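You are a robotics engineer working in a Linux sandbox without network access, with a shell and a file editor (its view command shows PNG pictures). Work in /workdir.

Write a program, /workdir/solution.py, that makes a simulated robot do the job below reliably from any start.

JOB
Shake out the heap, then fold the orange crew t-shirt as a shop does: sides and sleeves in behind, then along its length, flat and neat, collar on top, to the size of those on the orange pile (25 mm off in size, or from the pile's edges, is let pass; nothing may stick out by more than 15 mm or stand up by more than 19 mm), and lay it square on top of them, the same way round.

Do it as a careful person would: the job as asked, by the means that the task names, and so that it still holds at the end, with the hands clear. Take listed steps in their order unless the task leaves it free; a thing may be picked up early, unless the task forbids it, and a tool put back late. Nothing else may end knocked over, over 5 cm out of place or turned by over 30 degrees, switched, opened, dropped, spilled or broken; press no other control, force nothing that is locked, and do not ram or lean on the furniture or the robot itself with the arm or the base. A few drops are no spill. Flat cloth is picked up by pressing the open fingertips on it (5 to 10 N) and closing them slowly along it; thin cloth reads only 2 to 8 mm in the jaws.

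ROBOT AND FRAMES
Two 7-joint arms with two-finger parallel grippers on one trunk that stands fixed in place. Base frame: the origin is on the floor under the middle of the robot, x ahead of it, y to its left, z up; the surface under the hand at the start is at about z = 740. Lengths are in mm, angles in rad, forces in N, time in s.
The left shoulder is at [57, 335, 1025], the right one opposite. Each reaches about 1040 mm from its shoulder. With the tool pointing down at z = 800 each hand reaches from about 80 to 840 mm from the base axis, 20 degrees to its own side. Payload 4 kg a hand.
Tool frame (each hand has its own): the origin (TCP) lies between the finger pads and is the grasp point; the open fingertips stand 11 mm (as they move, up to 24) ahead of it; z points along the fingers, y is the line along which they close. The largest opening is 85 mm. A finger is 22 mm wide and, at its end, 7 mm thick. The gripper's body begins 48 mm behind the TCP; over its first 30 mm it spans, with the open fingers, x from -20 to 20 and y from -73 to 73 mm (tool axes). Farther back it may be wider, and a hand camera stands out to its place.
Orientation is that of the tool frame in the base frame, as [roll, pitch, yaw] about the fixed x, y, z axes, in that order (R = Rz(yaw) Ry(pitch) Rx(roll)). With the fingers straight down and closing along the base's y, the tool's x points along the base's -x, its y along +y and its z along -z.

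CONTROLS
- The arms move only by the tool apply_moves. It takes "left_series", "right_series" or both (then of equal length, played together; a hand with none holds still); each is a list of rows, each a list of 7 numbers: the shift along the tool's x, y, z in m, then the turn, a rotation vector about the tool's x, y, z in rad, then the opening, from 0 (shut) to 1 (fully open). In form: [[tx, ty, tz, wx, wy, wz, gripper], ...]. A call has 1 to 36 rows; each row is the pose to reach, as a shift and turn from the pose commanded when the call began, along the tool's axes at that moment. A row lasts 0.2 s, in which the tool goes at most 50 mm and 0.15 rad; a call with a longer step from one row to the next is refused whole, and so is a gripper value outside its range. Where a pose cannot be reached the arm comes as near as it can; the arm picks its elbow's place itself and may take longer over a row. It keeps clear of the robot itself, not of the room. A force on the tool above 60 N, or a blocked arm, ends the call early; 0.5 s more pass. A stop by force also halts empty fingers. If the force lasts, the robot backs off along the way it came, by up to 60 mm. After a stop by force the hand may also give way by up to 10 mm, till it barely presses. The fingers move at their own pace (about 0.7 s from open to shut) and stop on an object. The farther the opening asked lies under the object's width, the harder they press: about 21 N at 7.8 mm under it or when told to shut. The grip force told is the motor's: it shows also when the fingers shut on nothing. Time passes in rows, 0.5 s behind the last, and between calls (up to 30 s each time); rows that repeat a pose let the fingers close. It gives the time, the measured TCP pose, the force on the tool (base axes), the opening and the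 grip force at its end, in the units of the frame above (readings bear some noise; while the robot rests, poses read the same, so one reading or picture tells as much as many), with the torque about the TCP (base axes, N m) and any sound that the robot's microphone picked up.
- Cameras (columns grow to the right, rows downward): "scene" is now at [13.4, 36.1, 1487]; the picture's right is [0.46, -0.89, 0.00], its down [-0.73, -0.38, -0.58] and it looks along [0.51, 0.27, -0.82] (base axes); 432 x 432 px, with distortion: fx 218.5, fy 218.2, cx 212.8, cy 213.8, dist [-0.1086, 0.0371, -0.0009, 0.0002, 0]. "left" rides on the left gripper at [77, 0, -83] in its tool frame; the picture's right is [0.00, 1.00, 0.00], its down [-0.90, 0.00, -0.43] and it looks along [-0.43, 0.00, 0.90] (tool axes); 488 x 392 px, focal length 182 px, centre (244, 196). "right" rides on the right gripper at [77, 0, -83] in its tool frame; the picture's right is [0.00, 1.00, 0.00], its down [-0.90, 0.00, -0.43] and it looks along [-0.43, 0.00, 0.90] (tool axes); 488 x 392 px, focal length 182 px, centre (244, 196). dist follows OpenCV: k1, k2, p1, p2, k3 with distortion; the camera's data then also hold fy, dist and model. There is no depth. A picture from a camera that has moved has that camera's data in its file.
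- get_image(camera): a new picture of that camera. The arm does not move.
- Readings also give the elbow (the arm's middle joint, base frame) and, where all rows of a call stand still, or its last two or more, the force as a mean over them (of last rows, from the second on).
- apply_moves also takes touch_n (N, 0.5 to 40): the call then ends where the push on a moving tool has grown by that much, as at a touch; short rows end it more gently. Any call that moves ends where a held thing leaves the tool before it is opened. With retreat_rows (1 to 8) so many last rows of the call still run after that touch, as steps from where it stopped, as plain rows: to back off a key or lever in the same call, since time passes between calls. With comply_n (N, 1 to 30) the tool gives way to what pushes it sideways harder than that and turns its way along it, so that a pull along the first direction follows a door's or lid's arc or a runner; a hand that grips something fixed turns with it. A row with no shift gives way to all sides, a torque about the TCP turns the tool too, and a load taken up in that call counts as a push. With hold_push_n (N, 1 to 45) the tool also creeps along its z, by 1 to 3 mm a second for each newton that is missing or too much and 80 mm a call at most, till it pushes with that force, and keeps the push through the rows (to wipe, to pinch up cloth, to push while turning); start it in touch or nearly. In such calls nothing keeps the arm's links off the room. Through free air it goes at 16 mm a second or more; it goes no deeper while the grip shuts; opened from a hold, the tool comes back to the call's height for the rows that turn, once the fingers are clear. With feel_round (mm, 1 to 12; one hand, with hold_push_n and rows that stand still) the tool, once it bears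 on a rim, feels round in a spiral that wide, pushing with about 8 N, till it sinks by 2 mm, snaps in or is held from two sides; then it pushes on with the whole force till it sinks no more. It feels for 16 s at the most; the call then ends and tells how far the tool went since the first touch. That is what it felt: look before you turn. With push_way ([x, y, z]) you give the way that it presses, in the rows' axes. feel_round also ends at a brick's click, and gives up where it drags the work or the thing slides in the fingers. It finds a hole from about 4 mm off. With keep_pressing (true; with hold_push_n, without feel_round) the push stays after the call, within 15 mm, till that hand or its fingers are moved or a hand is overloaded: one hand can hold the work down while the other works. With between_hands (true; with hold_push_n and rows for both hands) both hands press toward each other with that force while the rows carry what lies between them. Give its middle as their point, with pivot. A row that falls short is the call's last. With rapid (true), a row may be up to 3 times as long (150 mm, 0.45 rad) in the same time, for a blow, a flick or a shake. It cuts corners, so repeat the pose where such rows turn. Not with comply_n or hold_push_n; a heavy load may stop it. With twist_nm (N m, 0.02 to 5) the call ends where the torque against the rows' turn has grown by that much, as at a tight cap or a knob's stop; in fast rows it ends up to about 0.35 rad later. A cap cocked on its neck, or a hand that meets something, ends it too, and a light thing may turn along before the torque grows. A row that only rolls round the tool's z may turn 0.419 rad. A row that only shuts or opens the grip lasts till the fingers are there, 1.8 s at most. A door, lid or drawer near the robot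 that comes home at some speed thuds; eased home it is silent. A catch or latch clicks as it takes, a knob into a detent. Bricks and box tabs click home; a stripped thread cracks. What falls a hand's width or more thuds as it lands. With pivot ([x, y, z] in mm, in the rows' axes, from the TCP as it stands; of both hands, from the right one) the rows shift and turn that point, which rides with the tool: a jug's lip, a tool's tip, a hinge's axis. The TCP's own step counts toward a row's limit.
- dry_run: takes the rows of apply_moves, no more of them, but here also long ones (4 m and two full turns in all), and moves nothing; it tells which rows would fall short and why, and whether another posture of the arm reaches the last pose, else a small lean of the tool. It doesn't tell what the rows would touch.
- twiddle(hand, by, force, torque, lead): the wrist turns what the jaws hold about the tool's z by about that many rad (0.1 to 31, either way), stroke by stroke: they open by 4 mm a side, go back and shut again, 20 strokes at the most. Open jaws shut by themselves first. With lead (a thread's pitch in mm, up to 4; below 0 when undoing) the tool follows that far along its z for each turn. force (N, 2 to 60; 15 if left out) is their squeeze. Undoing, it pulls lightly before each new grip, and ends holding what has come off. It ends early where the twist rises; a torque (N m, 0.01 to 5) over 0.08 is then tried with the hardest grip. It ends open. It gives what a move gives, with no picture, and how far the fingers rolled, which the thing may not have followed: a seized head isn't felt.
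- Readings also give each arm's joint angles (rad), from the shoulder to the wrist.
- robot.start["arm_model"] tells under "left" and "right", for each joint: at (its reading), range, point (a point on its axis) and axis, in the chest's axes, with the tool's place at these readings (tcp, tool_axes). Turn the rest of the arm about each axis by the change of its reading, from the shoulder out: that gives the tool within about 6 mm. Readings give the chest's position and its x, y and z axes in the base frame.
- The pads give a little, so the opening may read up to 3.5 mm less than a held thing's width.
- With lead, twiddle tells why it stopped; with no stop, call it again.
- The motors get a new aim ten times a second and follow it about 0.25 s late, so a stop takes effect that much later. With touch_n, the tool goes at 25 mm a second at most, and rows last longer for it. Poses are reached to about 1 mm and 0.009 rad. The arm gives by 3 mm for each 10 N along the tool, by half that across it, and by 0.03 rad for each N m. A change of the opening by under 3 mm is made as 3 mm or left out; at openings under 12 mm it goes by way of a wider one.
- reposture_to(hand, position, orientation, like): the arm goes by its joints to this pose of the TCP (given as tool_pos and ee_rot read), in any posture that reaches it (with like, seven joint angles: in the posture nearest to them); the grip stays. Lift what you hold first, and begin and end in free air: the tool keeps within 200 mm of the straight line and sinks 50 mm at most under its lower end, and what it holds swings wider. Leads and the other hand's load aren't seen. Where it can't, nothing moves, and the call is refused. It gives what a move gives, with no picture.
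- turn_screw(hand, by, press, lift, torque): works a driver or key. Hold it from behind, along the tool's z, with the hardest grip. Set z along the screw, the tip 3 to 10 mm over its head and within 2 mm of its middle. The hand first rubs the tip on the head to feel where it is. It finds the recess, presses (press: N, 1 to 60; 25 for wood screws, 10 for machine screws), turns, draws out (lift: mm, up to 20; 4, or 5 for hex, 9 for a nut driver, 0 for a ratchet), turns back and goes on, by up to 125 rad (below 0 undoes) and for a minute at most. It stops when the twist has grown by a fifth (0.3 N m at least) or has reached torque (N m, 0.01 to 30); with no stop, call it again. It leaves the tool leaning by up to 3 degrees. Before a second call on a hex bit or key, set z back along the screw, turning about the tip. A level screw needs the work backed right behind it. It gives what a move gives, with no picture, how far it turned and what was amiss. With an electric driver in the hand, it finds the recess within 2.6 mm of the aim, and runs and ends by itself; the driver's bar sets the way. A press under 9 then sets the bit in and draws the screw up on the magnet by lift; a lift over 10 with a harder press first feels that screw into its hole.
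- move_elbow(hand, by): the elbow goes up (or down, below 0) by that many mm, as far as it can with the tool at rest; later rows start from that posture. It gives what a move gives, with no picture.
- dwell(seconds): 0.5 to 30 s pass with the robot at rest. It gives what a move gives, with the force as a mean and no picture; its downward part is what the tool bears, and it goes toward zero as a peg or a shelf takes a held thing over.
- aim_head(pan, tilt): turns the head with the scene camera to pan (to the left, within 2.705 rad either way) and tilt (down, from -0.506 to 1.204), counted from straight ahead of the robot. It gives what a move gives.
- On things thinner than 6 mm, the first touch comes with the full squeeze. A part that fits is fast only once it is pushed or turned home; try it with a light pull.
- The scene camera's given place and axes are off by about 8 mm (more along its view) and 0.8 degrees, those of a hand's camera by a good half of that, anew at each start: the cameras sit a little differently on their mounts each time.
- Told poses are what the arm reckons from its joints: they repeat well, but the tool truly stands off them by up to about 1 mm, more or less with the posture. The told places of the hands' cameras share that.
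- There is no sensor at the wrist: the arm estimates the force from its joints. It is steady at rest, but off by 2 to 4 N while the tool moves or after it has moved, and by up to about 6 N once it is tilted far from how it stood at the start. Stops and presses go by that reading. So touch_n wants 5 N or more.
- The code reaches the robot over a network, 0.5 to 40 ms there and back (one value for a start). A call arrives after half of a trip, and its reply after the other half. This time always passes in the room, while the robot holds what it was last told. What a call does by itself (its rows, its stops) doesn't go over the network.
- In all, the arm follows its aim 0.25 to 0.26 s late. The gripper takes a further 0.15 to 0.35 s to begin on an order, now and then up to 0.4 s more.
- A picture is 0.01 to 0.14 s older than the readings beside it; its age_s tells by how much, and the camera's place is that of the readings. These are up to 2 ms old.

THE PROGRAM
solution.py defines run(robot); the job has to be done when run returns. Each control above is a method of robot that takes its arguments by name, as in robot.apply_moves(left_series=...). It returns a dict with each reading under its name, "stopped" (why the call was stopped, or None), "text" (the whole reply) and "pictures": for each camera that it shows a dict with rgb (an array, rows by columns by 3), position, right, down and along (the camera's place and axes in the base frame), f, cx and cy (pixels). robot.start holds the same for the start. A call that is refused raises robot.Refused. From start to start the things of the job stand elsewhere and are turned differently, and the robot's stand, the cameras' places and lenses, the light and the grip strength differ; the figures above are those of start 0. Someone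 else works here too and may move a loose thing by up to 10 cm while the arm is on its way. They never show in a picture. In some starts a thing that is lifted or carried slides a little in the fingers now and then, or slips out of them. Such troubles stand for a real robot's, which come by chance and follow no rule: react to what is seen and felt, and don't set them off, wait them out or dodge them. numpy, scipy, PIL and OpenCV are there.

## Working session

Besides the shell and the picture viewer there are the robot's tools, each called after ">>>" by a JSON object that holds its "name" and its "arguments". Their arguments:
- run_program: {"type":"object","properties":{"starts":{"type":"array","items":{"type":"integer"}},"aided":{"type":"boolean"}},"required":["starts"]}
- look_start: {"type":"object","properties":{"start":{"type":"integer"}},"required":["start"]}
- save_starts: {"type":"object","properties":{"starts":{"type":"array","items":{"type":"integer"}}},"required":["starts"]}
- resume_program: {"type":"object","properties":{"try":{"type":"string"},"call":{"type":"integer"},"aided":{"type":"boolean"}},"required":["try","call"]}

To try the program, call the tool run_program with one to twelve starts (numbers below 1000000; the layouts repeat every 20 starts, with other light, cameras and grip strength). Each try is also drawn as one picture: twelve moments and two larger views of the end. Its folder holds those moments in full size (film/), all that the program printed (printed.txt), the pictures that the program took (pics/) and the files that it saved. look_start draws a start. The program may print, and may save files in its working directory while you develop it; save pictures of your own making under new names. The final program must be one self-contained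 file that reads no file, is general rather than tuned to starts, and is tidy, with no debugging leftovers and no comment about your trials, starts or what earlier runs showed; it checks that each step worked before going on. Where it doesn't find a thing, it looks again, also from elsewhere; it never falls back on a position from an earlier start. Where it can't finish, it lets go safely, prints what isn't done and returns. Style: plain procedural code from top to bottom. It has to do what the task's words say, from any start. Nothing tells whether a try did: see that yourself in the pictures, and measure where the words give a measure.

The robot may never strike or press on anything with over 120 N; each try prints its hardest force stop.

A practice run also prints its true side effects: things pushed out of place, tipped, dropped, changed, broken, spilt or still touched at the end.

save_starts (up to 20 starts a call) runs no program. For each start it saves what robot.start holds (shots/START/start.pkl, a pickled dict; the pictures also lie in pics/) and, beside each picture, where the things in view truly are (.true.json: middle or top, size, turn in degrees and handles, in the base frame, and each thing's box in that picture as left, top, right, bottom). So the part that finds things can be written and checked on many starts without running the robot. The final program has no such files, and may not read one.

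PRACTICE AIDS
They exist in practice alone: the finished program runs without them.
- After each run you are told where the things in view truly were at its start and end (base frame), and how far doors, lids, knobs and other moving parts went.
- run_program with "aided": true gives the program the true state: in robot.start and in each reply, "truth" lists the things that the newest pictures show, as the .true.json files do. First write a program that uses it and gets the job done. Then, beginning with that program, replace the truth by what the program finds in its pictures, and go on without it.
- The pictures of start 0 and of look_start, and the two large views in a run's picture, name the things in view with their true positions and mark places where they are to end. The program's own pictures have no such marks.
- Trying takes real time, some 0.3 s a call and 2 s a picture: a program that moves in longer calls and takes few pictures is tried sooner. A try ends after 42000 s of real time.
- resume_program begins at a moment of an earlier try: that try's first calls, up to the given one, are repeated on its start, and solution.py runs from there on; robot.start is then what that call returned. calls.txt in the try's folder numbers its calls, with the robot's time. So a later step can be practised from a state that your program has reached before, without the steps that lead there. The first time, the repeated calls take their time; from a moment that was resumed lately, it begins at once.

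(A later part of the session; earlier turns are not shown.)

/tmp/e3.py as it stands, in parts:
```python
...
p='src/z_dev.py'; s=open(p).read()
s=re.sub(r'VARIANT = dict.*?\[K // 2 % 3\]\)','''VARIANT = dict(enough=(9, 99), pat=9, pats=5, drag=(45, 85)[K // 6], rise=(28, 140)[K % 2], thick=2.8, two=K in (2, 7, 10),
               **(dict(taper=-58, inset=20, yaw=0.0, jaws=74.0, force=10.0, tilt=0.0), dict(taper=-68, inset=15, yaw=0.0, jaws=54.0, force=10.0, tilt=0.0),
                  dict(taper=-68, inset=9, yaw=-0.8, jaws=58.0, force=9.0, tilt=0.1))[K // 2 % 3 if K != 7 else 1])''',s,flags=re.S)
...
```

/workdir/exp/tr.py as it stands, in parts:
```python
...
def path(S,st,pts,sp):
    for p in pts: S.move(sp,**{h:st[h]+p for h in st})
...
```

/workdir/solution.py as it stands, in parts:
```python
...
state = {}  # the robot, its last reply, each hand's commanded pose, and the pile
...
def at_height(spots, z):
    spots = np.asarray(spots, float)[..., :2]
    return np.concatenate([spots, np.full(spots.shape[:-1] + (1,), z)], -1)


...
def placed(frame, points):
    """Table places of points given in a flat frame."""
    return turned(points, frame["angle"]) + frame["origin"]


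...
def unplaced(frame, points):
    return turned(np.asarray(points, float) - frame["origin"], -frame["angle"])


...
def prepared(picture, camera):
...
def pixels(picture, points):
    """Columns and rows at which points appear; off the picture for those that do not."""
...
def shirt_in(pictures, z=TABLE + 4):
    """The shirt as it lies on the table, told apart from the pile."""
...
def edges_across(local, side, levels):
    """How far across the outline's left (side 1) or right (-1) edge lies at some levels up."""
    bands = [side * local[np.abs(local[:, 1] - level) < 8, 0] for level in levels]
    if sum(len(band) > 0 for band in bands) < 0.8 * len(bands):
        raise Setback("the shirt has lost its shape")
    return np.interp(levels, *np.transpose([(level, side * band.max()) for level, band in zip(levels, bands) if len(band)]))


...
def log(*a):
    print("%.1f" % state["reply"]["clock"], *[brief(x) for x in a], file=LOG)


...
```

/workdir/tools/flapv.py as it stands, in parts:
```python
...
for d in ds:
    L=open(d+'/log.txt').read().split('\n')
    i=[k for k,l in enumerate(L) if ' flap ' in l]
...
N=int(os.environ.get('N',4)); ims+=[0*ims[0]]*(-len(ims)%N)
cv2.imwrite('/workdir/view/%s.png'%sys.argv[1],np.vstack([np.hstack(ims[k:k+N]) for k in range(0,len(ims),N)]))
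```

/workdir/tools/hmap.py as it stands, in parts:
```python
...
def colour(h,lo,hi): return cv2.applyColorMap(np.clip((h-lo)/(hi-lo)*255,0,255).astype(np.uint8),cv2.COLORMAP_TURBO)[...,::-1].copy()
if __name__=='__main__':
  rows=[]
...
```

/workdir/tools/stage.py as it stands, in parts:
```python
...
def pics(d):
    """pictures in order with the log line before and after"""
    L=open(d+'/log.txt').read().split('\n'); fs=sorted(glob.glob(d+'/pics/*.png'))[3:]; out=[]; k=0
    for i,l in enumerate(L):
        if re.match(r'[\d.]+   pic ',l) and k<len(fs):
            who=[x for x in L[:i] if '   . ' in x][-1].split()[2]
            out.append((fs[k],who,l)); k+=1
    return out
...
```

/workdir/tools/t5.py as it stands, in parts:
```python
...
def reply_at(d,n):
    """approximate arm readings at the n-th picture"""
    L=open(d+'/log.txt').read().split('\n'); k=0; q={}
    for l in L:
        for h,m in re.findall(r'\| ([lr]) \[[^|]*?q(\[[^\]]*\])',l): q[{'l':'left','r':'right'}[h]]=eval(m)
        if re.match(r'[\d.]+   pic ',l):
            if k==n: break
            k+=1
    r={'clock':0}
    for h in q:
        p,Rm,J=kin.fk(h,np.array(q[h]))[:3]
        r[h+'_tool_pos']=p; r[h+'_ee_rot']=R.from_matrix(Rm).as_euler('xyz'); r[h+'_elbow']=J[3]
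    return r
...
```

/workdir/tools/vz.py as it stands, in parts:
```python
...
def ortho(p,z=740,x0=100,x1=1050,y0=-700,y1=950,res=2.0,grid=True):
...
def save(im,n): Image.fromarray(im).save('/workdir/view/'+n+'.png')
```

View /workdir/view/s0.png

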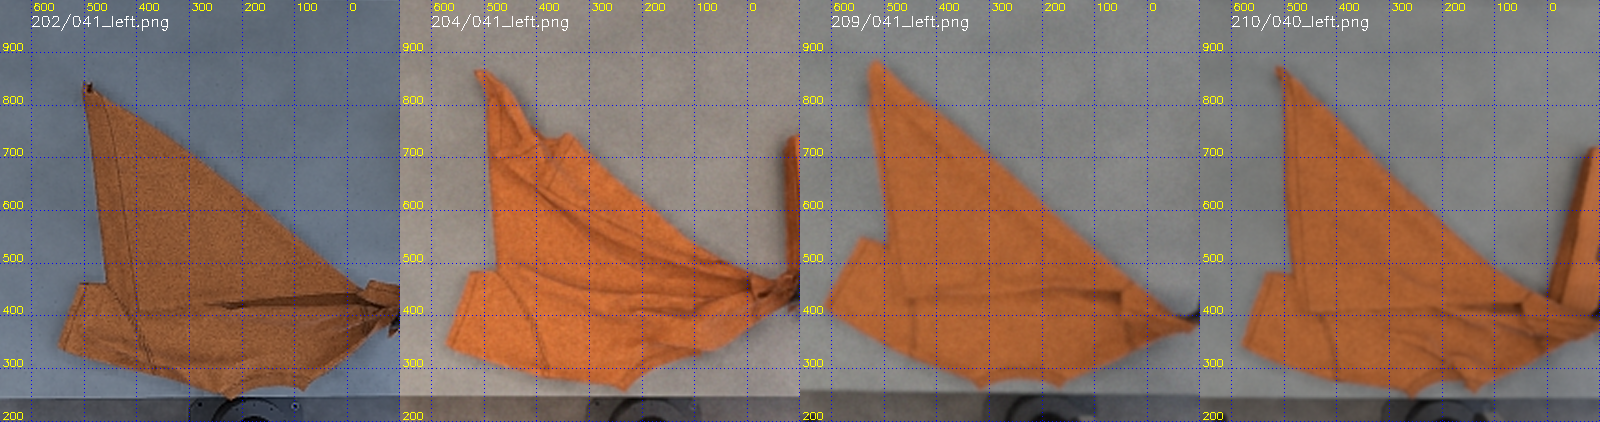

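```bash
cd /workdir; cat > tools/fitv.py <<'EOF'
"""fitv.py NAME IDX DIRS: the IDX-th look (left picture, 0 = heap) in the frame of its FIT, with the pattern; prints the crease's straightness"""
import sys,re,glob,json,os,cv2,numpy as np
ds=[os.path.abspath(d) for d in sys.argv[3:]]; os.chdir('/tmp/w1'); sys.path[:0]=['/workdir']
import solution as S
def load(f,cam):
    c=json.load(open(f[:-4]+'.json')); c={a:(np.array(b,float) if isinstance(b,list) else b) for a,b in c.items()}; c['rgb']=cv2.imread(f)[...,::-1]; return S.prepared(c,cam)
def looks(d):
    L=open(d+'/log.txt').read().split('\n'); fs=sorted(glob.glob(d+'/pics/*.png'))[3:]; k=0; cur=[]; out=[]; pile=None
    for l in L:
        if re.match(r'[\d.]+   pic ',l) and k<len(fs): cur.append(fs[k]); k+=1
        elif '   . ' in l and ' look<' in l: cur=[]
        m=re.search(r' pile \{origin=\[(.*?),(.*?)\] angle=(\S+) size=\[(.*?),(.*?)\]',l)
        if m: v=list(map(float,m.groups())); pile={'origin':np.array(v[:2]),'angle':v[2],'size':np.array(v[3:]),'top':779}
        m=re.search(r' FIT .*origin=\[(.*?),(.*?)\] angle=(\S+)',l)
        if m: out.append(([f for f in cur if 'scene' not in f],{'origin':np.array([float(m[1]),float(m[2])]),'angle':float(m[3])},pile))
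    return out
if __name__=='__main__':
    ims=[]; idx=int(sys.argv[2]); r=float(os.environ.get('RES',2))
    for d in ds:
        v=looks(d)
        if len(v)<=idx or not v[idx][0]: continue
        fs,fit,S.state['pile']=v[idx]; pics=[load(f,'left') for f in fs[:2]]; sh=S.shirt_in(pics); loc=S.unplaced(fit,sh['outline'])
        if idx==1:
            try:
                lv=np.linspace(70,400,23); e=S.edges_across(loc,-1,lv); p=np.polyfit(lv,e,1); print(d[-12:],'slope %.2f max %.0f rms %.1f'%(p[0],np.abs(e-np.polyval(p,lv)).max(),np.std(e-np.polyval(p,lv))))
            except Exception as x: print(d[-12:],x)
        P=np.stack(np.meshgrid(np.arange(400,-330,-r),np.arange(-60,720,r)),-1)
        im=cv2.remap(np.ascontiguousarray(pics[0]['rgb'][...,::-1]),*S.pixels(pics[0],S.at_height(S.placed(fit,P),746)),cv2.INTER_CUBIC)
        px=lambda p:np.c_[(400-p[:,0])/r,(p[:,1]+60)/r].astype(np.int32)
        cv2.polylines(im,[px(S.PATTERN)],True,(255,255,0),1); cv2.polylines(im,[px(np.array([[-107,0],[-126,320],[-130,620]]))],False,(0,255,0),1); cv2.putText(im,d[-3:],(3,14),0,0.5,(255,255,255),1); ims.append(im)
    N=int(os.environ.get('N',4)); ims+=[0*ims[0]]*(-len(ims)%N)
    cv2.imwrite('/workdir/view/%s.png'%sys.argv[1],np.vstack([np.hstack(ims[k:k+N]) for k in range(0,len(ims),N)]))
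EOF
python3 tools/fitv.py junk 1 runs/01[3-7]_start* | awk '{printf "%s %s/%s/%s; ", $1,$3,$5,$7} END{print ""}' | sed 's/_start/:/g'; python3 tools/fitv.py f1 1 runs/017_start{210,207,205} runs/016_start187 >/dev/null; python3 tools/fitv.py f2 2 runs/017_start{210,207,205} runs/016_start187; python3 -c "
import cv2,numpy as np
cv2.imwrite('view/f1.png',np.vstack([cv2.imread('view/f1.png'),cv2.imread('view/f2.png')]))"; grep -E " FIT | follow " runs/017_start210/log.txt | cut -c1-120
```

```text
013:148 -0.85/4/1.9; 013:149 -1.01/5/2.6; 013:151 -0.99/9/3.1; 013:152 -0.97/5/2.3; 013:153 -0.86/4/2.1; 013:154 -0.92/3/1.5; 013:155 -0.90/8/3.1; 013:156 -0.91/6/2.3; 013:157 -0.92/7/2.4; 013:158 -0.88/4/1.5; 013:159 -1.01/8/4.4; 014:160 -0.90/11/4.4; 014:161 -0.86/5/2.4; 014:162 -0.86/3/1.6; 014:163 -0.97/8/3.6; 014:164 -0.95/4/1.7; 014:165 -0.76/4/1.8; 014:166 -0.88/5/2.2; 014:167 -0.92/4/1.7; 014:168 -1.02/3/1.7; 014:169 -0.89/4/1.8; 014:170 -1.04/9/3.5; 014:171 -0.91/6/2.4; 015:172 -1.01/9/2.7; 015:173 -0.94/8/2.4; 015:174 -1.12/15/6.4; 015:176 -1.01/7/3.9; 015:177 -0.82/3/1.7; 015:178 -0.96/6/3.0; 015:179 -0.96/8/3.9; 015:180 -0.96/6/2.5; 015:181 -0.03/19/7.8; 015:182 -0.90/7/2.6; 015:183 -0.93/6/2.9; 016:184 -0.93/4/2.5; 016:185 -0.91/5/2.0; 016:186 -1.21/9/5.0; 016:187 -0.89/5/2.0; 016:188 -0.94/4/1.8; 016:189 -1.00/7/2.6; 016:190 -0.95/8/2.9; 016:191 -0.98/6/2.1; 016:195 -0.99/4/2.3; 016:196 -0.92/4/1.9; 016:197 -0.92/3/1.5; 016:198 -0.94/9/3.3; 017:200 -0.95/4/1.4; 017:201 -0.96/4/2.2; 017:202 -0.95/13/4.5; 017:203 -1.01/9/5.3; 017:204 -0.78/23/10.7; 017:205 -0.80/3/1.6; 017:206 -1.05/7/2.7; 017:207 -0.78/4/1.3; 017:208 -0.96/11/5.6; 017:209 -1.11/7/4.0; 017:210 -0.78/5/2.9; 017:211 -0.87/5/2.4; 
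10.6 FIT {score=378 origin=[-67,71] angle=-0.87 ink=0.00 face=None area=41 neck=0.00 sh=[0.00,0.19] sl=[0.00,0.74] side=
57.9 FIT {score=1018 origin=[918,285] angle=1.71 ink=0.00 face=None area=185 neck=0.61 sh=[0.91,0.67] sl=[0.13,0.76] sid
73.2 follow [-5.39,-3.58,-0.65] 23 39 136
73.2 follow [-5.30,-3.60,-0.63] 23 39 136
76.0 follow [-4.06,-3.71,-0.60] 17 44 136
82.2 FIT {score=1018 origin=[919,276] angle=1.71 ink=0.00 face=None area=231 neck=0.86 sh=[0.10,0.81] sl=[0.00,0.95] sid
90.4 follow [-2.79,7.12,1.86] 55 83 123
93.7 follow [-2.12,0.16,0.51] 50 73 123
95.5 follow [-2.24,-0.28,0.39] 55 75 123
113.8 follow [-3.71,-2.93,-0.21] 51 75 90
```

View /workdir/view/f1.png

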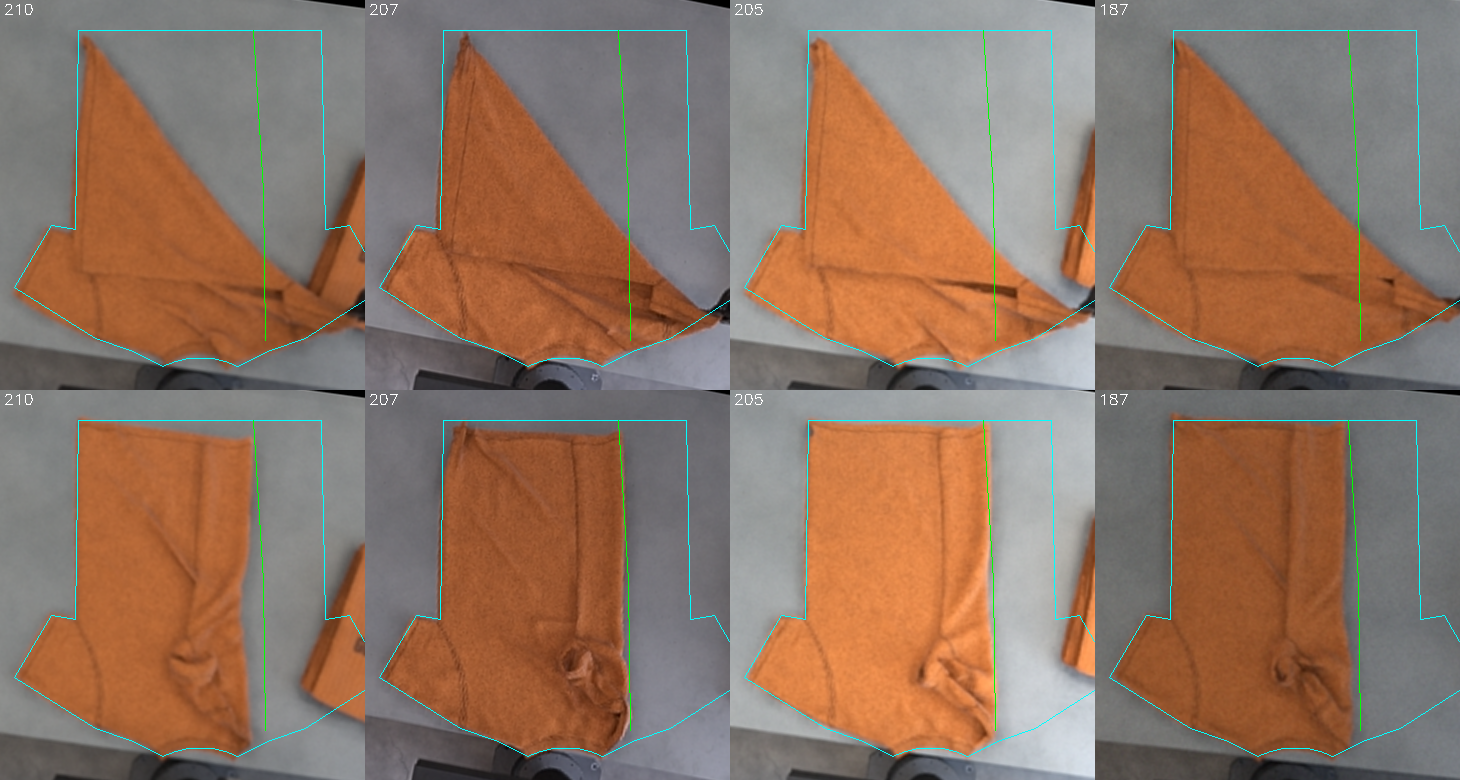

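```bash
cd /workdir; python3 - <<'EOF'
import sys,re; sys.path[:0]=['tools']
import stage,vz,cv2,numpy as np
ims=[]
for d in ['runs/017_start210','runs/016_start187','runs/017_start205','runs/017_start211']:
    P=stage.pics(d); k=[i for i,(f,w,l) in enumerate(P) if 'look<fold' in w][0]
    for f in (P[k-1][0],P[k][0]):
        im=vz.ortho(vz.load(f),748,220,720,-40,340,1.0,True).copy(); cv2.putText(im,f.split('start')[-1].replace('/pics',''),(30,26),0,.5,(255,255,255)); ims.append(im)
vz.save(np.vstack([np.hstack(ims[0::2]),np.hstack(ims[1::2])]),'t')
EOF
for n in 017_start210 016_start187; do awk '/ sleeve /{f=1} f' runs/$n/log.txt | awk '/ side /{exit} {print}' | grep -v " pic right" | sed -E 's/q\[[^]]*\]//g; s/centre=.*own_corners/oc/' | cut -c1-220; done; grep -h " side " runs/01[5-7]_start*/log.txt | awk '{print $NF}' | tr '\n' ' '
```

```text
73.2 sleeve -273 563 [-273,497]
73.2   pic scene {oc=[[794,498,762],[923,124,791],[403,-70,804],[344,546,751]] lies_open=0.85 neck=[267,184,742]}
73.2 follow [-5.30,-3.60,-0.63] 23 39 136
76.0   . swing_over<fold_over 10 | l [885,234,790] F[0, 0, 2] w3.5 lag4  | r [422,174,790] F[1, -2, 1] w4.3 lag2   t4090
76.0   pic scene {oc=[[894,523,742],[906,243,769],[432,192,773],[348,542,751]] lies_open=0.74 neck=[266,182,742]}
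76.0 follow [-4.06,-3.71,-0.60] 17 44 136
76.0 short {left=-7.83 right=-2.11} 5.72 [-8,-7.38,-7.41,-8,-9,-10,nan,nan,nan,nan,nan,nan,1.07,3.79,-0.53]
76.9   . fold_over<fold_right_side 1 | l [885,234,784] F[1, 0, 2] w3.5 lag5  | r [422,174,782] F[1, -2, 2] w4.9 lag2   t4143
78.8   . let_go<fold_over 4 | l [880,272,883] F[1, 1, 3] w24.3 lag4  | r [418,211,882] F[2, 1, -1] w23.5 lag2   t4243
82.2   . look<fold_left_side 7 | l [311,380,1294] F[-1, 0, 2] w85.3 lag3  | r [372,36,1193] F[1, -2, -3] w85.3 lag1   t4321
82.2   pic left {oc=[[897,516,742],[881,252,746],[432,174,764],[348,542,751]] lies_open=0.69 neck=[266,182,742]}
82.2 FIT {score=1018 origin=[919,276] angle=1.71 ink=0.00 face=None area=231 neck=0.86 sh=[0.10,0.81] sl=[0.00,0.95] side=[0.00,0.98] hem=[0.00,0.89]}
71.8 sleeve -271 550 [-271,497]
71.8   pic scene
71.8 follow [-0.58,-5.93,-0.47] 23 40 140
74.7   . swing_over<fold_over 10 | l [884,196,789] F[-2, -1, 0] w3.0 lag1  | r [423,165,789] F[1, 2, 1] w4.6 lag3   t4034
74.7   pic scene
74.7 follow [5.72,-6.02,0.06] 19 44 140
74.7 short {left=14 right=6.46} 5.93 [13,15,14,13,7.49,1.52,nan,nan,nan,nan,nan,nan,6.12,11,6.36]
76.6   . swing_over<fold_over 6 | l [881,222,789] F[-1, 2, 0] w3.0 lag1  | r [421,177,789] F[1, 2, 0] w4.6 lag2   t4251
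76.6   pic scene
76.6 follow [6.08,-6.19,0.01] 19 45 140
76.6 short {left=2.85 right=0.38} 2.47 [1.97,3.43,3.61,2.32,0.46,-1.73,nan,nan,nan,nan,nan,nan,1.03,4.32,-0.82]
77.4   . fold_over<fold_right_side 1 | l [881,222,782] F[-2, 1, 2] w3.0 lag1  | r [421,178,782] F[-1, 2, 2] w4.6 lag3   t4303
79.9   . let_go<fold_over 4 | l [877,260,881] F[1, 0, 0] w23.9 lag1  | r [417,215,880] F[1, 1, -1] w24.3 lag3   t4461
82.6   . look<fold_left_side 7 | l [308,380,1293] F[-2, 0, 1] w84.7 lag1  | r [373,36,1191] F[0, 1, 0] w85.1 lag2   t4469
82.6   pic left
82.6 FIT {score=1322 origin=[923,241] angle=1.67 ink=0.00 face=None area=243 neck=0.93 sh=[0.23,0.94] sl=[0.00,0.92] side=[0.00,0.94] hem=[0.00,0.87]}
-2.00 27 -4.37 -23 -10 -26 -27 -27 -16 -33 1.15 0.29 3.93 18 -0.65 9 2.89 9 4.19 0.04 -4.40 9 -5.40 -1.88 -14 4.90 -4.19 6.04 -0.18 21 36 11 
```

View /workdir/view/t.png

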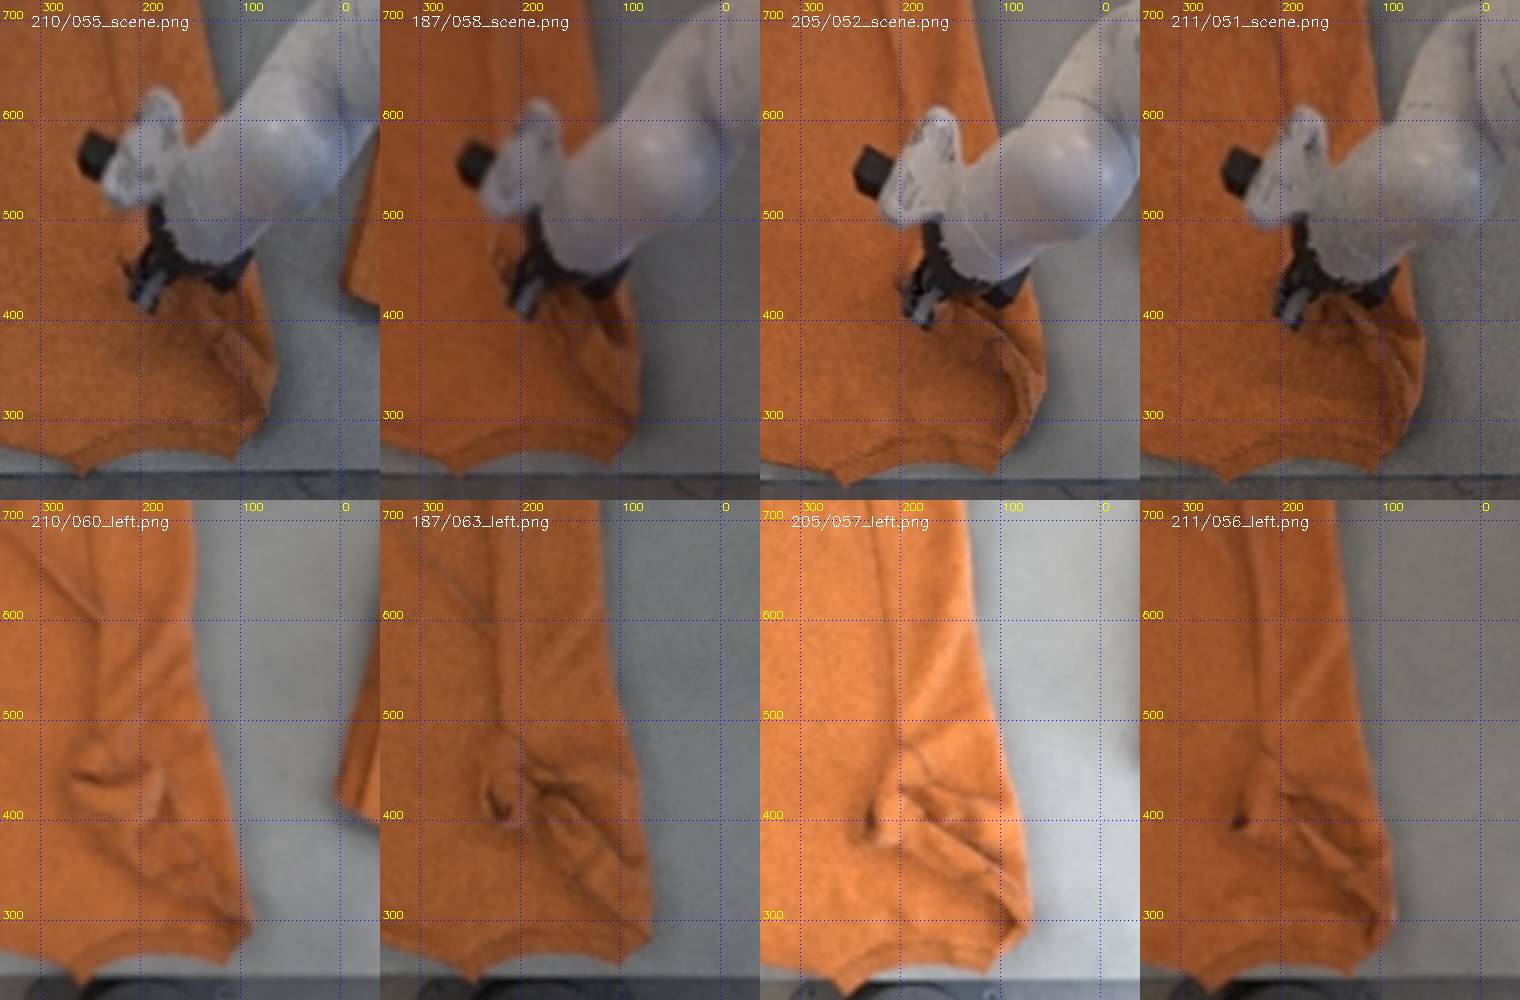

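```bash
cd /workdir; cat tools/hmap.py; python3 tools/hmap.py hm runs/017_start{201,205,206,209,211}; for n in 201 205 206 209 211; do echo == $n; grep -E " (bumps|heights|drag) |top_z" runs/017_start$n/log.txt | awk '/ drag /{f=1} f' | sed -E 's/pic (\w+).*[ {]top_z=([0-9]+).*own_corners.*/top \2/' | cut -c1-150 | uniq -f1 | tr '\n' ';'; echo; done; grep -h " pile {" runs/01[4-7]_start*/log.txt | sed -E 's/.*size=\[([0-9]+),([0-9]+)\].*/\1 \2/' | python3 -c "
import sys,numpy as np; a=np.loadtxt(sys.stdin); print(a.mean(0),a.std(0),a.min(0),a.max(0))"
```

```text
"""hmap.py NAME DIR... : end state with a stereo height map"""
import sys,glob,re,os; sys.path[:0]=['/workdir/tools']
import numpy as np, cv2, vz
from stage import pics
def sweep(ps,X,Y,zs,sig=5):
    cs=[]
    for z in zs:
        g=[]
        for p in ps:
            uv=np.nan_to_num(vz.project(p,np.stack([X,Y,np.full_like(X,z)],-1)),nan=-9).astype(np.float32)
            a=cv2.remap(p['g'],uv[...,0],uv[...,1],cv2.INTER_CUBIC); g.append(a)
        B=lambda a: cv2.GaussianBlur(a,(0,0),sig)
        cs.append(B(g[0]*g[1])/np.sqrt(B(g[0]**2)*B(g[1]**2)+1e-9))
    cs=np.array(cs); k=np.clip(cs.argmax(0),1,len(zs)-2)
    c0,c1,c2=(np.take_along_axis(cs,(k+o)[None],0)[0] for o in (-1,0,1))
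    return zs[k]+(zs[1]-zs[0])*np.clip(0.5*(c0-c2)/np.minimum(c0-2*c1+c2,-1e-6),-1,1),c1
def prep(f):
    p=vz.load(f); g=np.log(p['rgb'].astype(np.float32).sum(-1)+30); g=cv2.GaussianBlur(g,(0,0),0.6)-cv2.GaussianBlur(g,(0,0),2.0)
    p['g']=g/np.sqrt(cv2.GaussianBlur(g*g,(0,0),2.5)+2e-5); return p
def colour(h,lo,hi): return cv2.applyColorMap(np.clip((h-lo)/(hi-lo)*255,0,255).astype(np.uint8),cv2.COLORMAP_TURBO)[...,::-1].copy()
if __name__=='__main__':
  rows=[]
  for d in sys.argv[2:]:
    if not os.path.exists(d+'/film.png'): continue
    P=pics(d); fin=[f for f,w,l in P if (w.startswith('finale') or 'bumps_on' in w) and f.endswith('right.png')]
    if 'bumps_on' in ''.join(w for f,w,l in P): fin=fin[:2] if os.environ.get('FIRST') else fin[-2:]
    if len(fin)<2: continue
    ox,oy,a=map(float,re.findall(r'pile \{origin=\[([-\d.]+),([-\d.]+)\] angle=([-\d.]+)',open(d+'/log.txt').read())[-1])
    U,V=np.meshgrid(np.arange(250,-250,-1.5),np.arange(215,-215,-1.5),indexing='ij')
    X=ox+np.cos(a)*U-np.sin(a)*V; Y=oy+np.sin(a)*U+np.cos(a)*V
    ps=[prep(f) for f in fin[:2]]
    h,c=sweep(ps,X,Y,np.arange(716,850,3.0),6)
    uv=np.nan_to_num(vz.project(ps[0],np.stack([X,Y,cv2.medianBlur(h.astype(np.float32),5)],-1)),nan=-9).astype(np.float32)
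    im=cv2.remap(ps[0]['rgb'],uv[...,0],uv[...,1],cv2.INTER_CUBIC); o=(im[...,0].astype(int)-im[...,2])>40
    inner=cv2.erode(o.astype(np.uint8),np.ones((13,13),np.uint8))>0
    tab=np.median(h[(~cv2.dilate(o.astype(np.uint8),np.ones((21,21),np.uint8)).astype(bool))&(c>0.5)]) if np.any(c>0.5) else 0
    print(d,'table %.0f'%tab,'top pct 5/50/95/99.5',np.round(np.percentile(h[inner],[5,50,95,99.5])),'corr %.2f'%np.median(c[inner]))
    hc=colour(h,np.median(h[inner])-25,np.median(h[inner])+25); hc[c<0.3]=0
    for q in (im,hc): cv2.rectangle(q,(int(72/1.5),int(64/1.5)),(int(358/1.5),int(436/1.5)),(0,255,255),1)
    cv2.putText(im,d[-3:],(5,14),0,.5,(255,255,255)); rows.append(np.vstack([im,hc]))
  vz.save(np.hstack(rows),sys.argv[1])
runs/017_start201 table 753 top pct 5/50/95/99.5 [734. 796. 806. 837.] corr 0.40
runs/017_start205 table 732 top pct 5/50/95/99.5 [725. 800. 811. 830.] corr 0.46
runs/017_start206 table 742 top pct 5/50/95/99.5 [733. 804. 815. 829.] corr 0.47
runs/017_start209 table 759 top pct 5/50/95/99.5 [718. 792. 834. 845.] corr 0.26
runs/017_start211 table 752 top pct 5/50/95/99.5 [719. 769. 828. 845.] corr 0.29
== 201
136.0 drag 85;139.3   top 1163;144.1   top 1146;157.1   top 825;158.3 heights [780,798,813,832];158.3 bumps [[102,-112,34],[18,-36,19],[-10,-67,17],[-93,112,17],[35,3.50,15]];172.1   top 818;173.9 heights [780,800,809,836];173.9 bumps [[-138,-80,36],[-136,111,13],[-3.00,-22,13],[90,112,9],[-72,-112,9]];175.8   top 818;
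== 205
124.1 drag 45;126.7   top 1156;130.9   top 1148;141.7   top 824;143.6 heights [801,811,822,827];143.6 bumps [[11,-8,16],[51,3.50,11],[-13,26,9],[40,-39,9],[-31,-13,8]];155.3   top 819;157.2 heights [799,809,819,823];157.2 bumps [[6.00,5.00,14],[-81,112,10],[-33,111,10],[81,89,10],[30,-29,9]];159.0   top 819;
== 206
122.9 drag 45;125.6   top 1138;129.9   top 1133;141.4   top 821;142.9 heights [797,803,815,819];142.9 bumps [[76,18,16],[30,111,13],[93,-21,12],[35,14,11],[-12,111,10]];154.4   top 816;156.5 heights [795,802,810,813];156.5 bumps [[90,19,11],[-165,-112,11],[-27,2.00,9],[-147,-58,9],[-123,-111,7.54]];157.7   top 816;
== 209
148.3 drag 45;151.0   top 1172;156.3   top 1157;168.3   top 821;170.1 heights [795,807,817,833];170.1 bumps [[-165,-62,26],[15,112,12],[68,26,12],[27,71,10],[57,112,10]];183.7   top 818;185.6 heights [797,807,813,835];185.6 bumps [[-165,-112,28],[-39,-7.00,10],[-165,-70,8],[-12,94,8],[-79,5.00,6.27]];187.4   top 818;
== 211
123.1 drag 83;126.3   top 1165;132.1   top 1155;160.0   top 820;161.8 heights [790,803,812,815];161.8 bumps [[37,9,12],[-144,-112,12],[12,112,12],[-62,112,10],[72,33,10]];175.3   top 818;176.6 heights [789,800,807,813];176.6 bumps [[-105,112,13],[80,-70,9],[-56,-112,8],[-165,112,7.58],[48,112,6.78]];178.4   top 818;
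[351.65060241 272.4939759 ] [3.8037196  3.07486308] [343. 265.] [361. 280.]
```

View /workdir/view/hm.png

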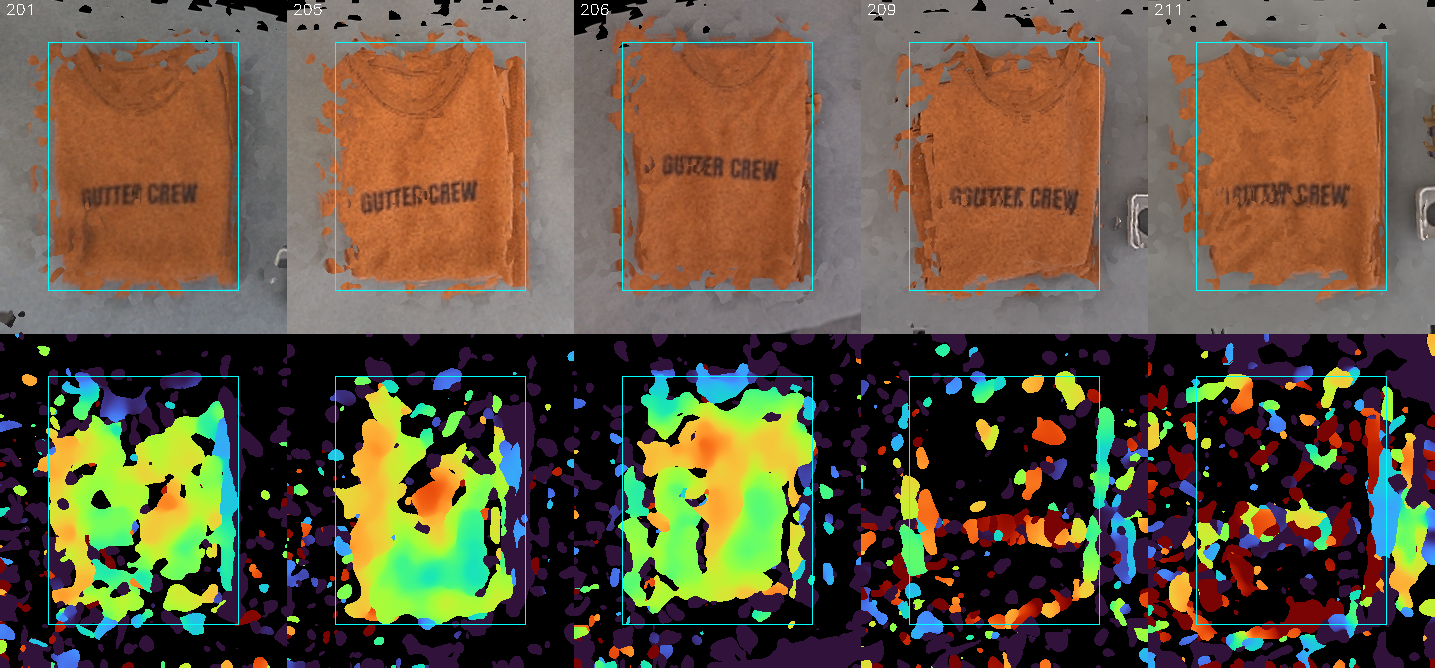

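```bash
cd /workdir; wc -l src/*.py; cat src/a_head.py src/b_motion.py
```

```text
  136 src/a_head.py
  129 src/b_motion.py
  200 src/c_vision.py
  140 src/d_fit.py
  257 src/e_steps.py
  252 src/f_fold.py
  108 src/g_run.py
  119 src/z_dev.py
 1341 total
"""Shake out the heaped t-shirt, fold it as a shop does and lay it on the pile."""

import re

import cv2
import numpy as np
from scipy.ndimage import gaussian_filter1d
from scipy.spatial import cKDTree
from scipy.spatial.transform import Rotation

HANDS = ("left", "right")
OTHER = {"left": "right", "right": "left"}
SIDE = {"left": 1.0, "right": -1.0}
SHOULDER = {"left": np.array([57.0, 335.0, 1025.0]), "right": np.array([57.0, -335.0, 1025.0])}
HAND_LENGTH = 310.0  # from the wrist to the tool's origin
CAMERA_ON_HAND = np.array([77.0, 0.0, -83.0])
JAWS = 85.0
TABLE = 740.0
TABLE_EDGE = 245.0
UP = np.array([0.0, 0.0, 1.0])

state = {}  # the robot, its last reply, each hand's commanded pose, and the pile


class Setback(Exception):
    """A step did not work, so that the shirt has to be looked at afresh."""


class DeadEnd(Exception):
    """The job cannot be finished."""


# ---------------------------------------------------------------- geometry

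def unit(vector):
    vector = np.asarray(vector, float)
    return vector / max(np.linalg.norm(vector), 1e-9)


def heading(angle):
    return np.array([np.cos(angle), np.sin(angle)])


def angle_of(vector):
    return float(np.arctan2(vector[1], vector[0]))


def wrapped(angle):
    return (angle + np.pi) % (2 * np.pi) - np.pi


def distance(a, b):
    return float(np.linalg.norm(np.subtract(a, b)))


def at_height(spots, z):
    spots = np.asarray(spots, float)[..., :2]
    return np.concatenate([spots, np.full(spots.shape[:-1] + (1,), z)], -1)


def turned(points, angle):
    c, s = np.cos(angle), np.sin(angle)
    return np.asarray(points, float) @ np.array([[c, s], [-s, c]])


def placed(frame, points):
    """Table places of points given in a flat frame."""
    return turned(points, frame["angle"]) + frame["origin"]


def mirrored(point, line):
    along = unit(line[1] - line[0])
    return 2 * (line[0] + (point - line[0]) @ along * along) - point


def unplaced(frame, points):
    return turned(np.asarray(points, float) - frame["origin"], -frame["angle"])


def rotation(vector):
    return Rotation.from_rotvec(vector).as_matrix()


def turn_between(first, second):
    return Rotation.from_matrix(first.T @ second).as_rotvec()


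def azimuth(hand, point):
    return angle_of(np.asarray(point[:2]) - SHOULDER[hand][:2])


def pointing(yaw, lean=0.0, toward=None):
    """Fingers down with the tool's x at yaw, then leant toward a bearing (by default the yaw)."""
    toward = yaw if toward is None else toward
    upright = rotation(yaw * UP) @ np.diag([1.0, -1.0, -1.0])
    return rotation(lean * np.array([np.sin(toward), -np.cos(toward), 0.0])) @ upright


def tilt_and_yaw(axes):
    """An orientation as the turn that leans it from upright, and its yaw."""
    tilt = unit(np.cross(axes[:, 2], UP)) * np.arccos(np.clip(-axes[2, 2], -1, 1))
    return tilt, angle_of((rotation(-tilt) @ axes)[:, 0])


def wrist_span(hand, point, axes):
    return distance(point - HAND_LENGTH * axes[:, 2], SHOULDER[hand])


def in_air(hand, point, yaw=None):
    """A pose in free air, leaning away from the shoulder as far as the reach asks."""
    point, away = np.asarray(point, float), azimuth(hand, point)
    choices = [pointing(away if yaw is None else yaw, lean, away) for lean in np.arange(0, 1.56, 0.03)]
    return {"at": point, "axes": min(choices, key=lambda axes: max(wrist_span(hand, point, axes), 630.0))}


def tips_ahead(width):
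    """How far the fingertips stand ahead of the tool's origin at an opening."""
    return 11 + 55 * (np.sqrt(1 - (0.652 - (JAWS - width) / 114) ** 2) - 0.758)


def table_axes(hand, spot, yaw=None, least=0.0):
    """An orientation with both fingertips level that reaches the spot, its yaw near the one asked."""
    away = azimuth(hand, spot)
    off = 0.0 if yaw is None else wrapped(2 * (yaw - away)) / 2
    choices = [pointing(away + share * off, lean) for share in np.linspace(1, 0, 11) for lean in np.arange(least, 1.07, 0.02)]
    return min(choices, key=lambda axes: max(wrist_span(hand, tips_on(spot, TABLE, axes)["at"], axes), 712.0))


def within_reach(hand, spots, reach=975.0):
    spots = np.asarray(spots)
    return (np.linalg.norm(spots - SHOULDER[hand][:2], axis=-1) < reach) & (spots[..., 0] > TABLE_EDGE + 5)


def tips_on(spot, z, axes, width=5.0):
    """The pose in which the lowest edge of the fingertips is at height z over the spot."""
    return {"at": at_height(spot, z + 11 * abs(axes[2, 0])) - tips_ahead(width) * axes[:, 2], "axes": axes}


# ---------------------------------------------------------------- motion

def measured(hand):
    reply = state["reply"]
    return {"at": np.array(reply[hand + "_tool_pos"], float),
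            "axes": Rotation.from_euler("xyz", reply[hand + "_ee_rot"]).as_matrix()}


def lag(hand, pose):
    """How far the hand is from a pose, in mm; a radian counts as 150 mm."""
    now = measured(hand)
    return max(distance(now["at"], pose["at"]), 150 * np.linalg.norm(turn_between(now["axes"], pose["axes"])))


def note(reply):
    """Keep a reply; a hand that is not where it was sent goes on from where it is."""
    state["reply"] = reply
    for hand in HANDS:
        if lag(hand, state[hand]) > 8:
            state[hand].update(measured(hand))


def waypoints(legs, speed):
    """Cut legs into rows. A leg names, for either hand, a new place, axes or opening."""
    hands = [hand for hand in HANDS if any(hand in leg for leg in legs)]
    rows = {hand: [dict(state[hand])] for hand in hands}
    for leg in legs:
        starts = {hand: rows[hand][-1] for hand in hands}
        ends = {hand: {**starts[hand], **leg.get(hand, {})} for hand in hands}
        turns = {hand: turn_between(starts[hand]["axes"], ends[hand]["axes"]) for hand in hands}
        way = max(distance(starts[hand]["at"], ends[hand]["at"]) for hand in hands)
        turn = max(np.linalg.norm(turns[hand]) for hand in hands)
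        count = int(np.ceil(max(leg.get("rows", 1), way / (0.2 * leg.get("speed", speed)), turn / 0.3)))
        for hand in hands:
            start, end = starts[hand], ends[hand]
            rows[hand] += [{"at": start["at"] + share * (end["at"] - start["at"]),
                            "axes": start["axes"] @ rotation(share * turns[hand]),
                            "open": start["open"] + share * (end["open"] - start["open"])}
                           for share in np.arange(1, count + 1) / count]
    return {hand: rows[hand][1:] for hand in hands}


def send(rows, **options):
    """Send one call's rows; gives the reason why it was stopped, if it was."""
    series = {}
    for hand, poses in rows.items():
        at, axes = state[hand]["at"], state[hand]["axes"]
        series[hand + "_series"] = [[*(axes.T @ (pose["at"] - at) / 1000).tolist(),
                                     *turn_between(axes, pose["axes"]).tolist(),
                                     float(np.clip(pose["open"] / JAWS, 0, 1))] for pose in poses]
    try:
        reply = state["robot"].apply_moves(**series, **options)
    except state["robot"].Refused as refusal:
        log("REFUSED", refusal)  # DEV
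        raise Setback("a move was refused: %s" % refusal) from None
    for hand, poses in rows.items():
        state[hand] = dict(poses[-1])
    note(reply)
    trace(rows, reply)  # DEV
    if reply["stopped"] or not options.get("rapid"):
        for hand in rows:
            state[hand].update(measured(hand))
    return reply["stopped"]


def play(rows):
    """Run one call's rows. Where some of the cloth leaves the fingers but they still hold, go on."""
    keeping = [hand for hand in HANDS if holds(hand) and (hand not in rows or rows[hand][-1]["open"] == 0)]
    for _ in range(3):
        stopped = send(rows, rapid=True)
        if not stopped:
            return
        row = re.search(r"row (\d+).*left the tool", stopped)
        if not row or not all(holds(hand) for hand in keeping):
            break
        legs = [dict(zip(rows, poses)) for poses in zip(*rows.values())]
        rows = waypoints(legs[min(int(row[1]), len(legs)) - 1:], 650.0)
    raise Setback("a move was stopped: %s" % stopped)


def move(*legs, speed=450.0):
    """Run legs in calls of a few seconds each, and make sure that the hands arrive."""
    rows = waypoints(legs, speed)
    count = len(next(iter(rows.values())))
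    for part in np.array_split(np.arange(count), int(np.ceil(count / 15))):
        play({hand: [poses[row] for row in part] for hand, poses in rows.items()})
        goals = {hand: poses[part[-1]] for hand, poses in rows.items()}
        if max(lag(hand, goals[hand]) for hand in goals) > 10:
            play({hand: poses[:36] for hand, poses in waypoints([goals, {}], 250.0).items()})
        if max(lag(hand, goals[hand]) for hand in goals) > 40:
            raise Setback("a hand could not get to its place")


def repose(hand, pose):
    """Take the arm to a pose by its joints, with the elbow up and the wrist untwisted."""
    easy = [-SIDE[hand] * azimuth(hand, pose["at"]), 0.3, 0.0, 1.3, 0.0, 1.1, 0.0]
    try:
        note(state["robot"].reposture_to(hand=hand, position=pose["at"].tolist(), like=easy,
                                         orientation=Rotation.from_matrix(pose["axes"]).as_euler("xyz").tolist()))
    except state["robot"].Refused as refusal:  # DEV
        log("REFUSED", refusal)  # DEV
    except state["robot"].Refused:
        pass
    state[hand].update(measured(hand))
    log("repose", hand, state["reply"][hand + "_joint angles"], state[hand]["at"])  # DEV


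def untwist(hand):
    """Bring back an arm that has wound itself toward the end of a joint's range."""
    joints = state["reply"][hand + "_joint angles"]
    if abs(joints[2]) > 1.3 or abs(joints[4]) > 1.7:
        repose(hand, state[hand])


def shifted(hands, shift):
    return {hand: {"at": state[hand]["at"] + shift} for hand in hands}


def holds(hand):
    return state[hand]["open"] == 0 and state["reply"][hand + "_gripper_width"] > 1.0


def carry(hands, *legs, speed=450.0):
    """Move, and make sure that these hands still hold the cloth."""
    move(*legs, speed=speed)
    if not all(holds(hand) for hand in hands):
        raise Setback("the cloth slipped from the fingers")
```

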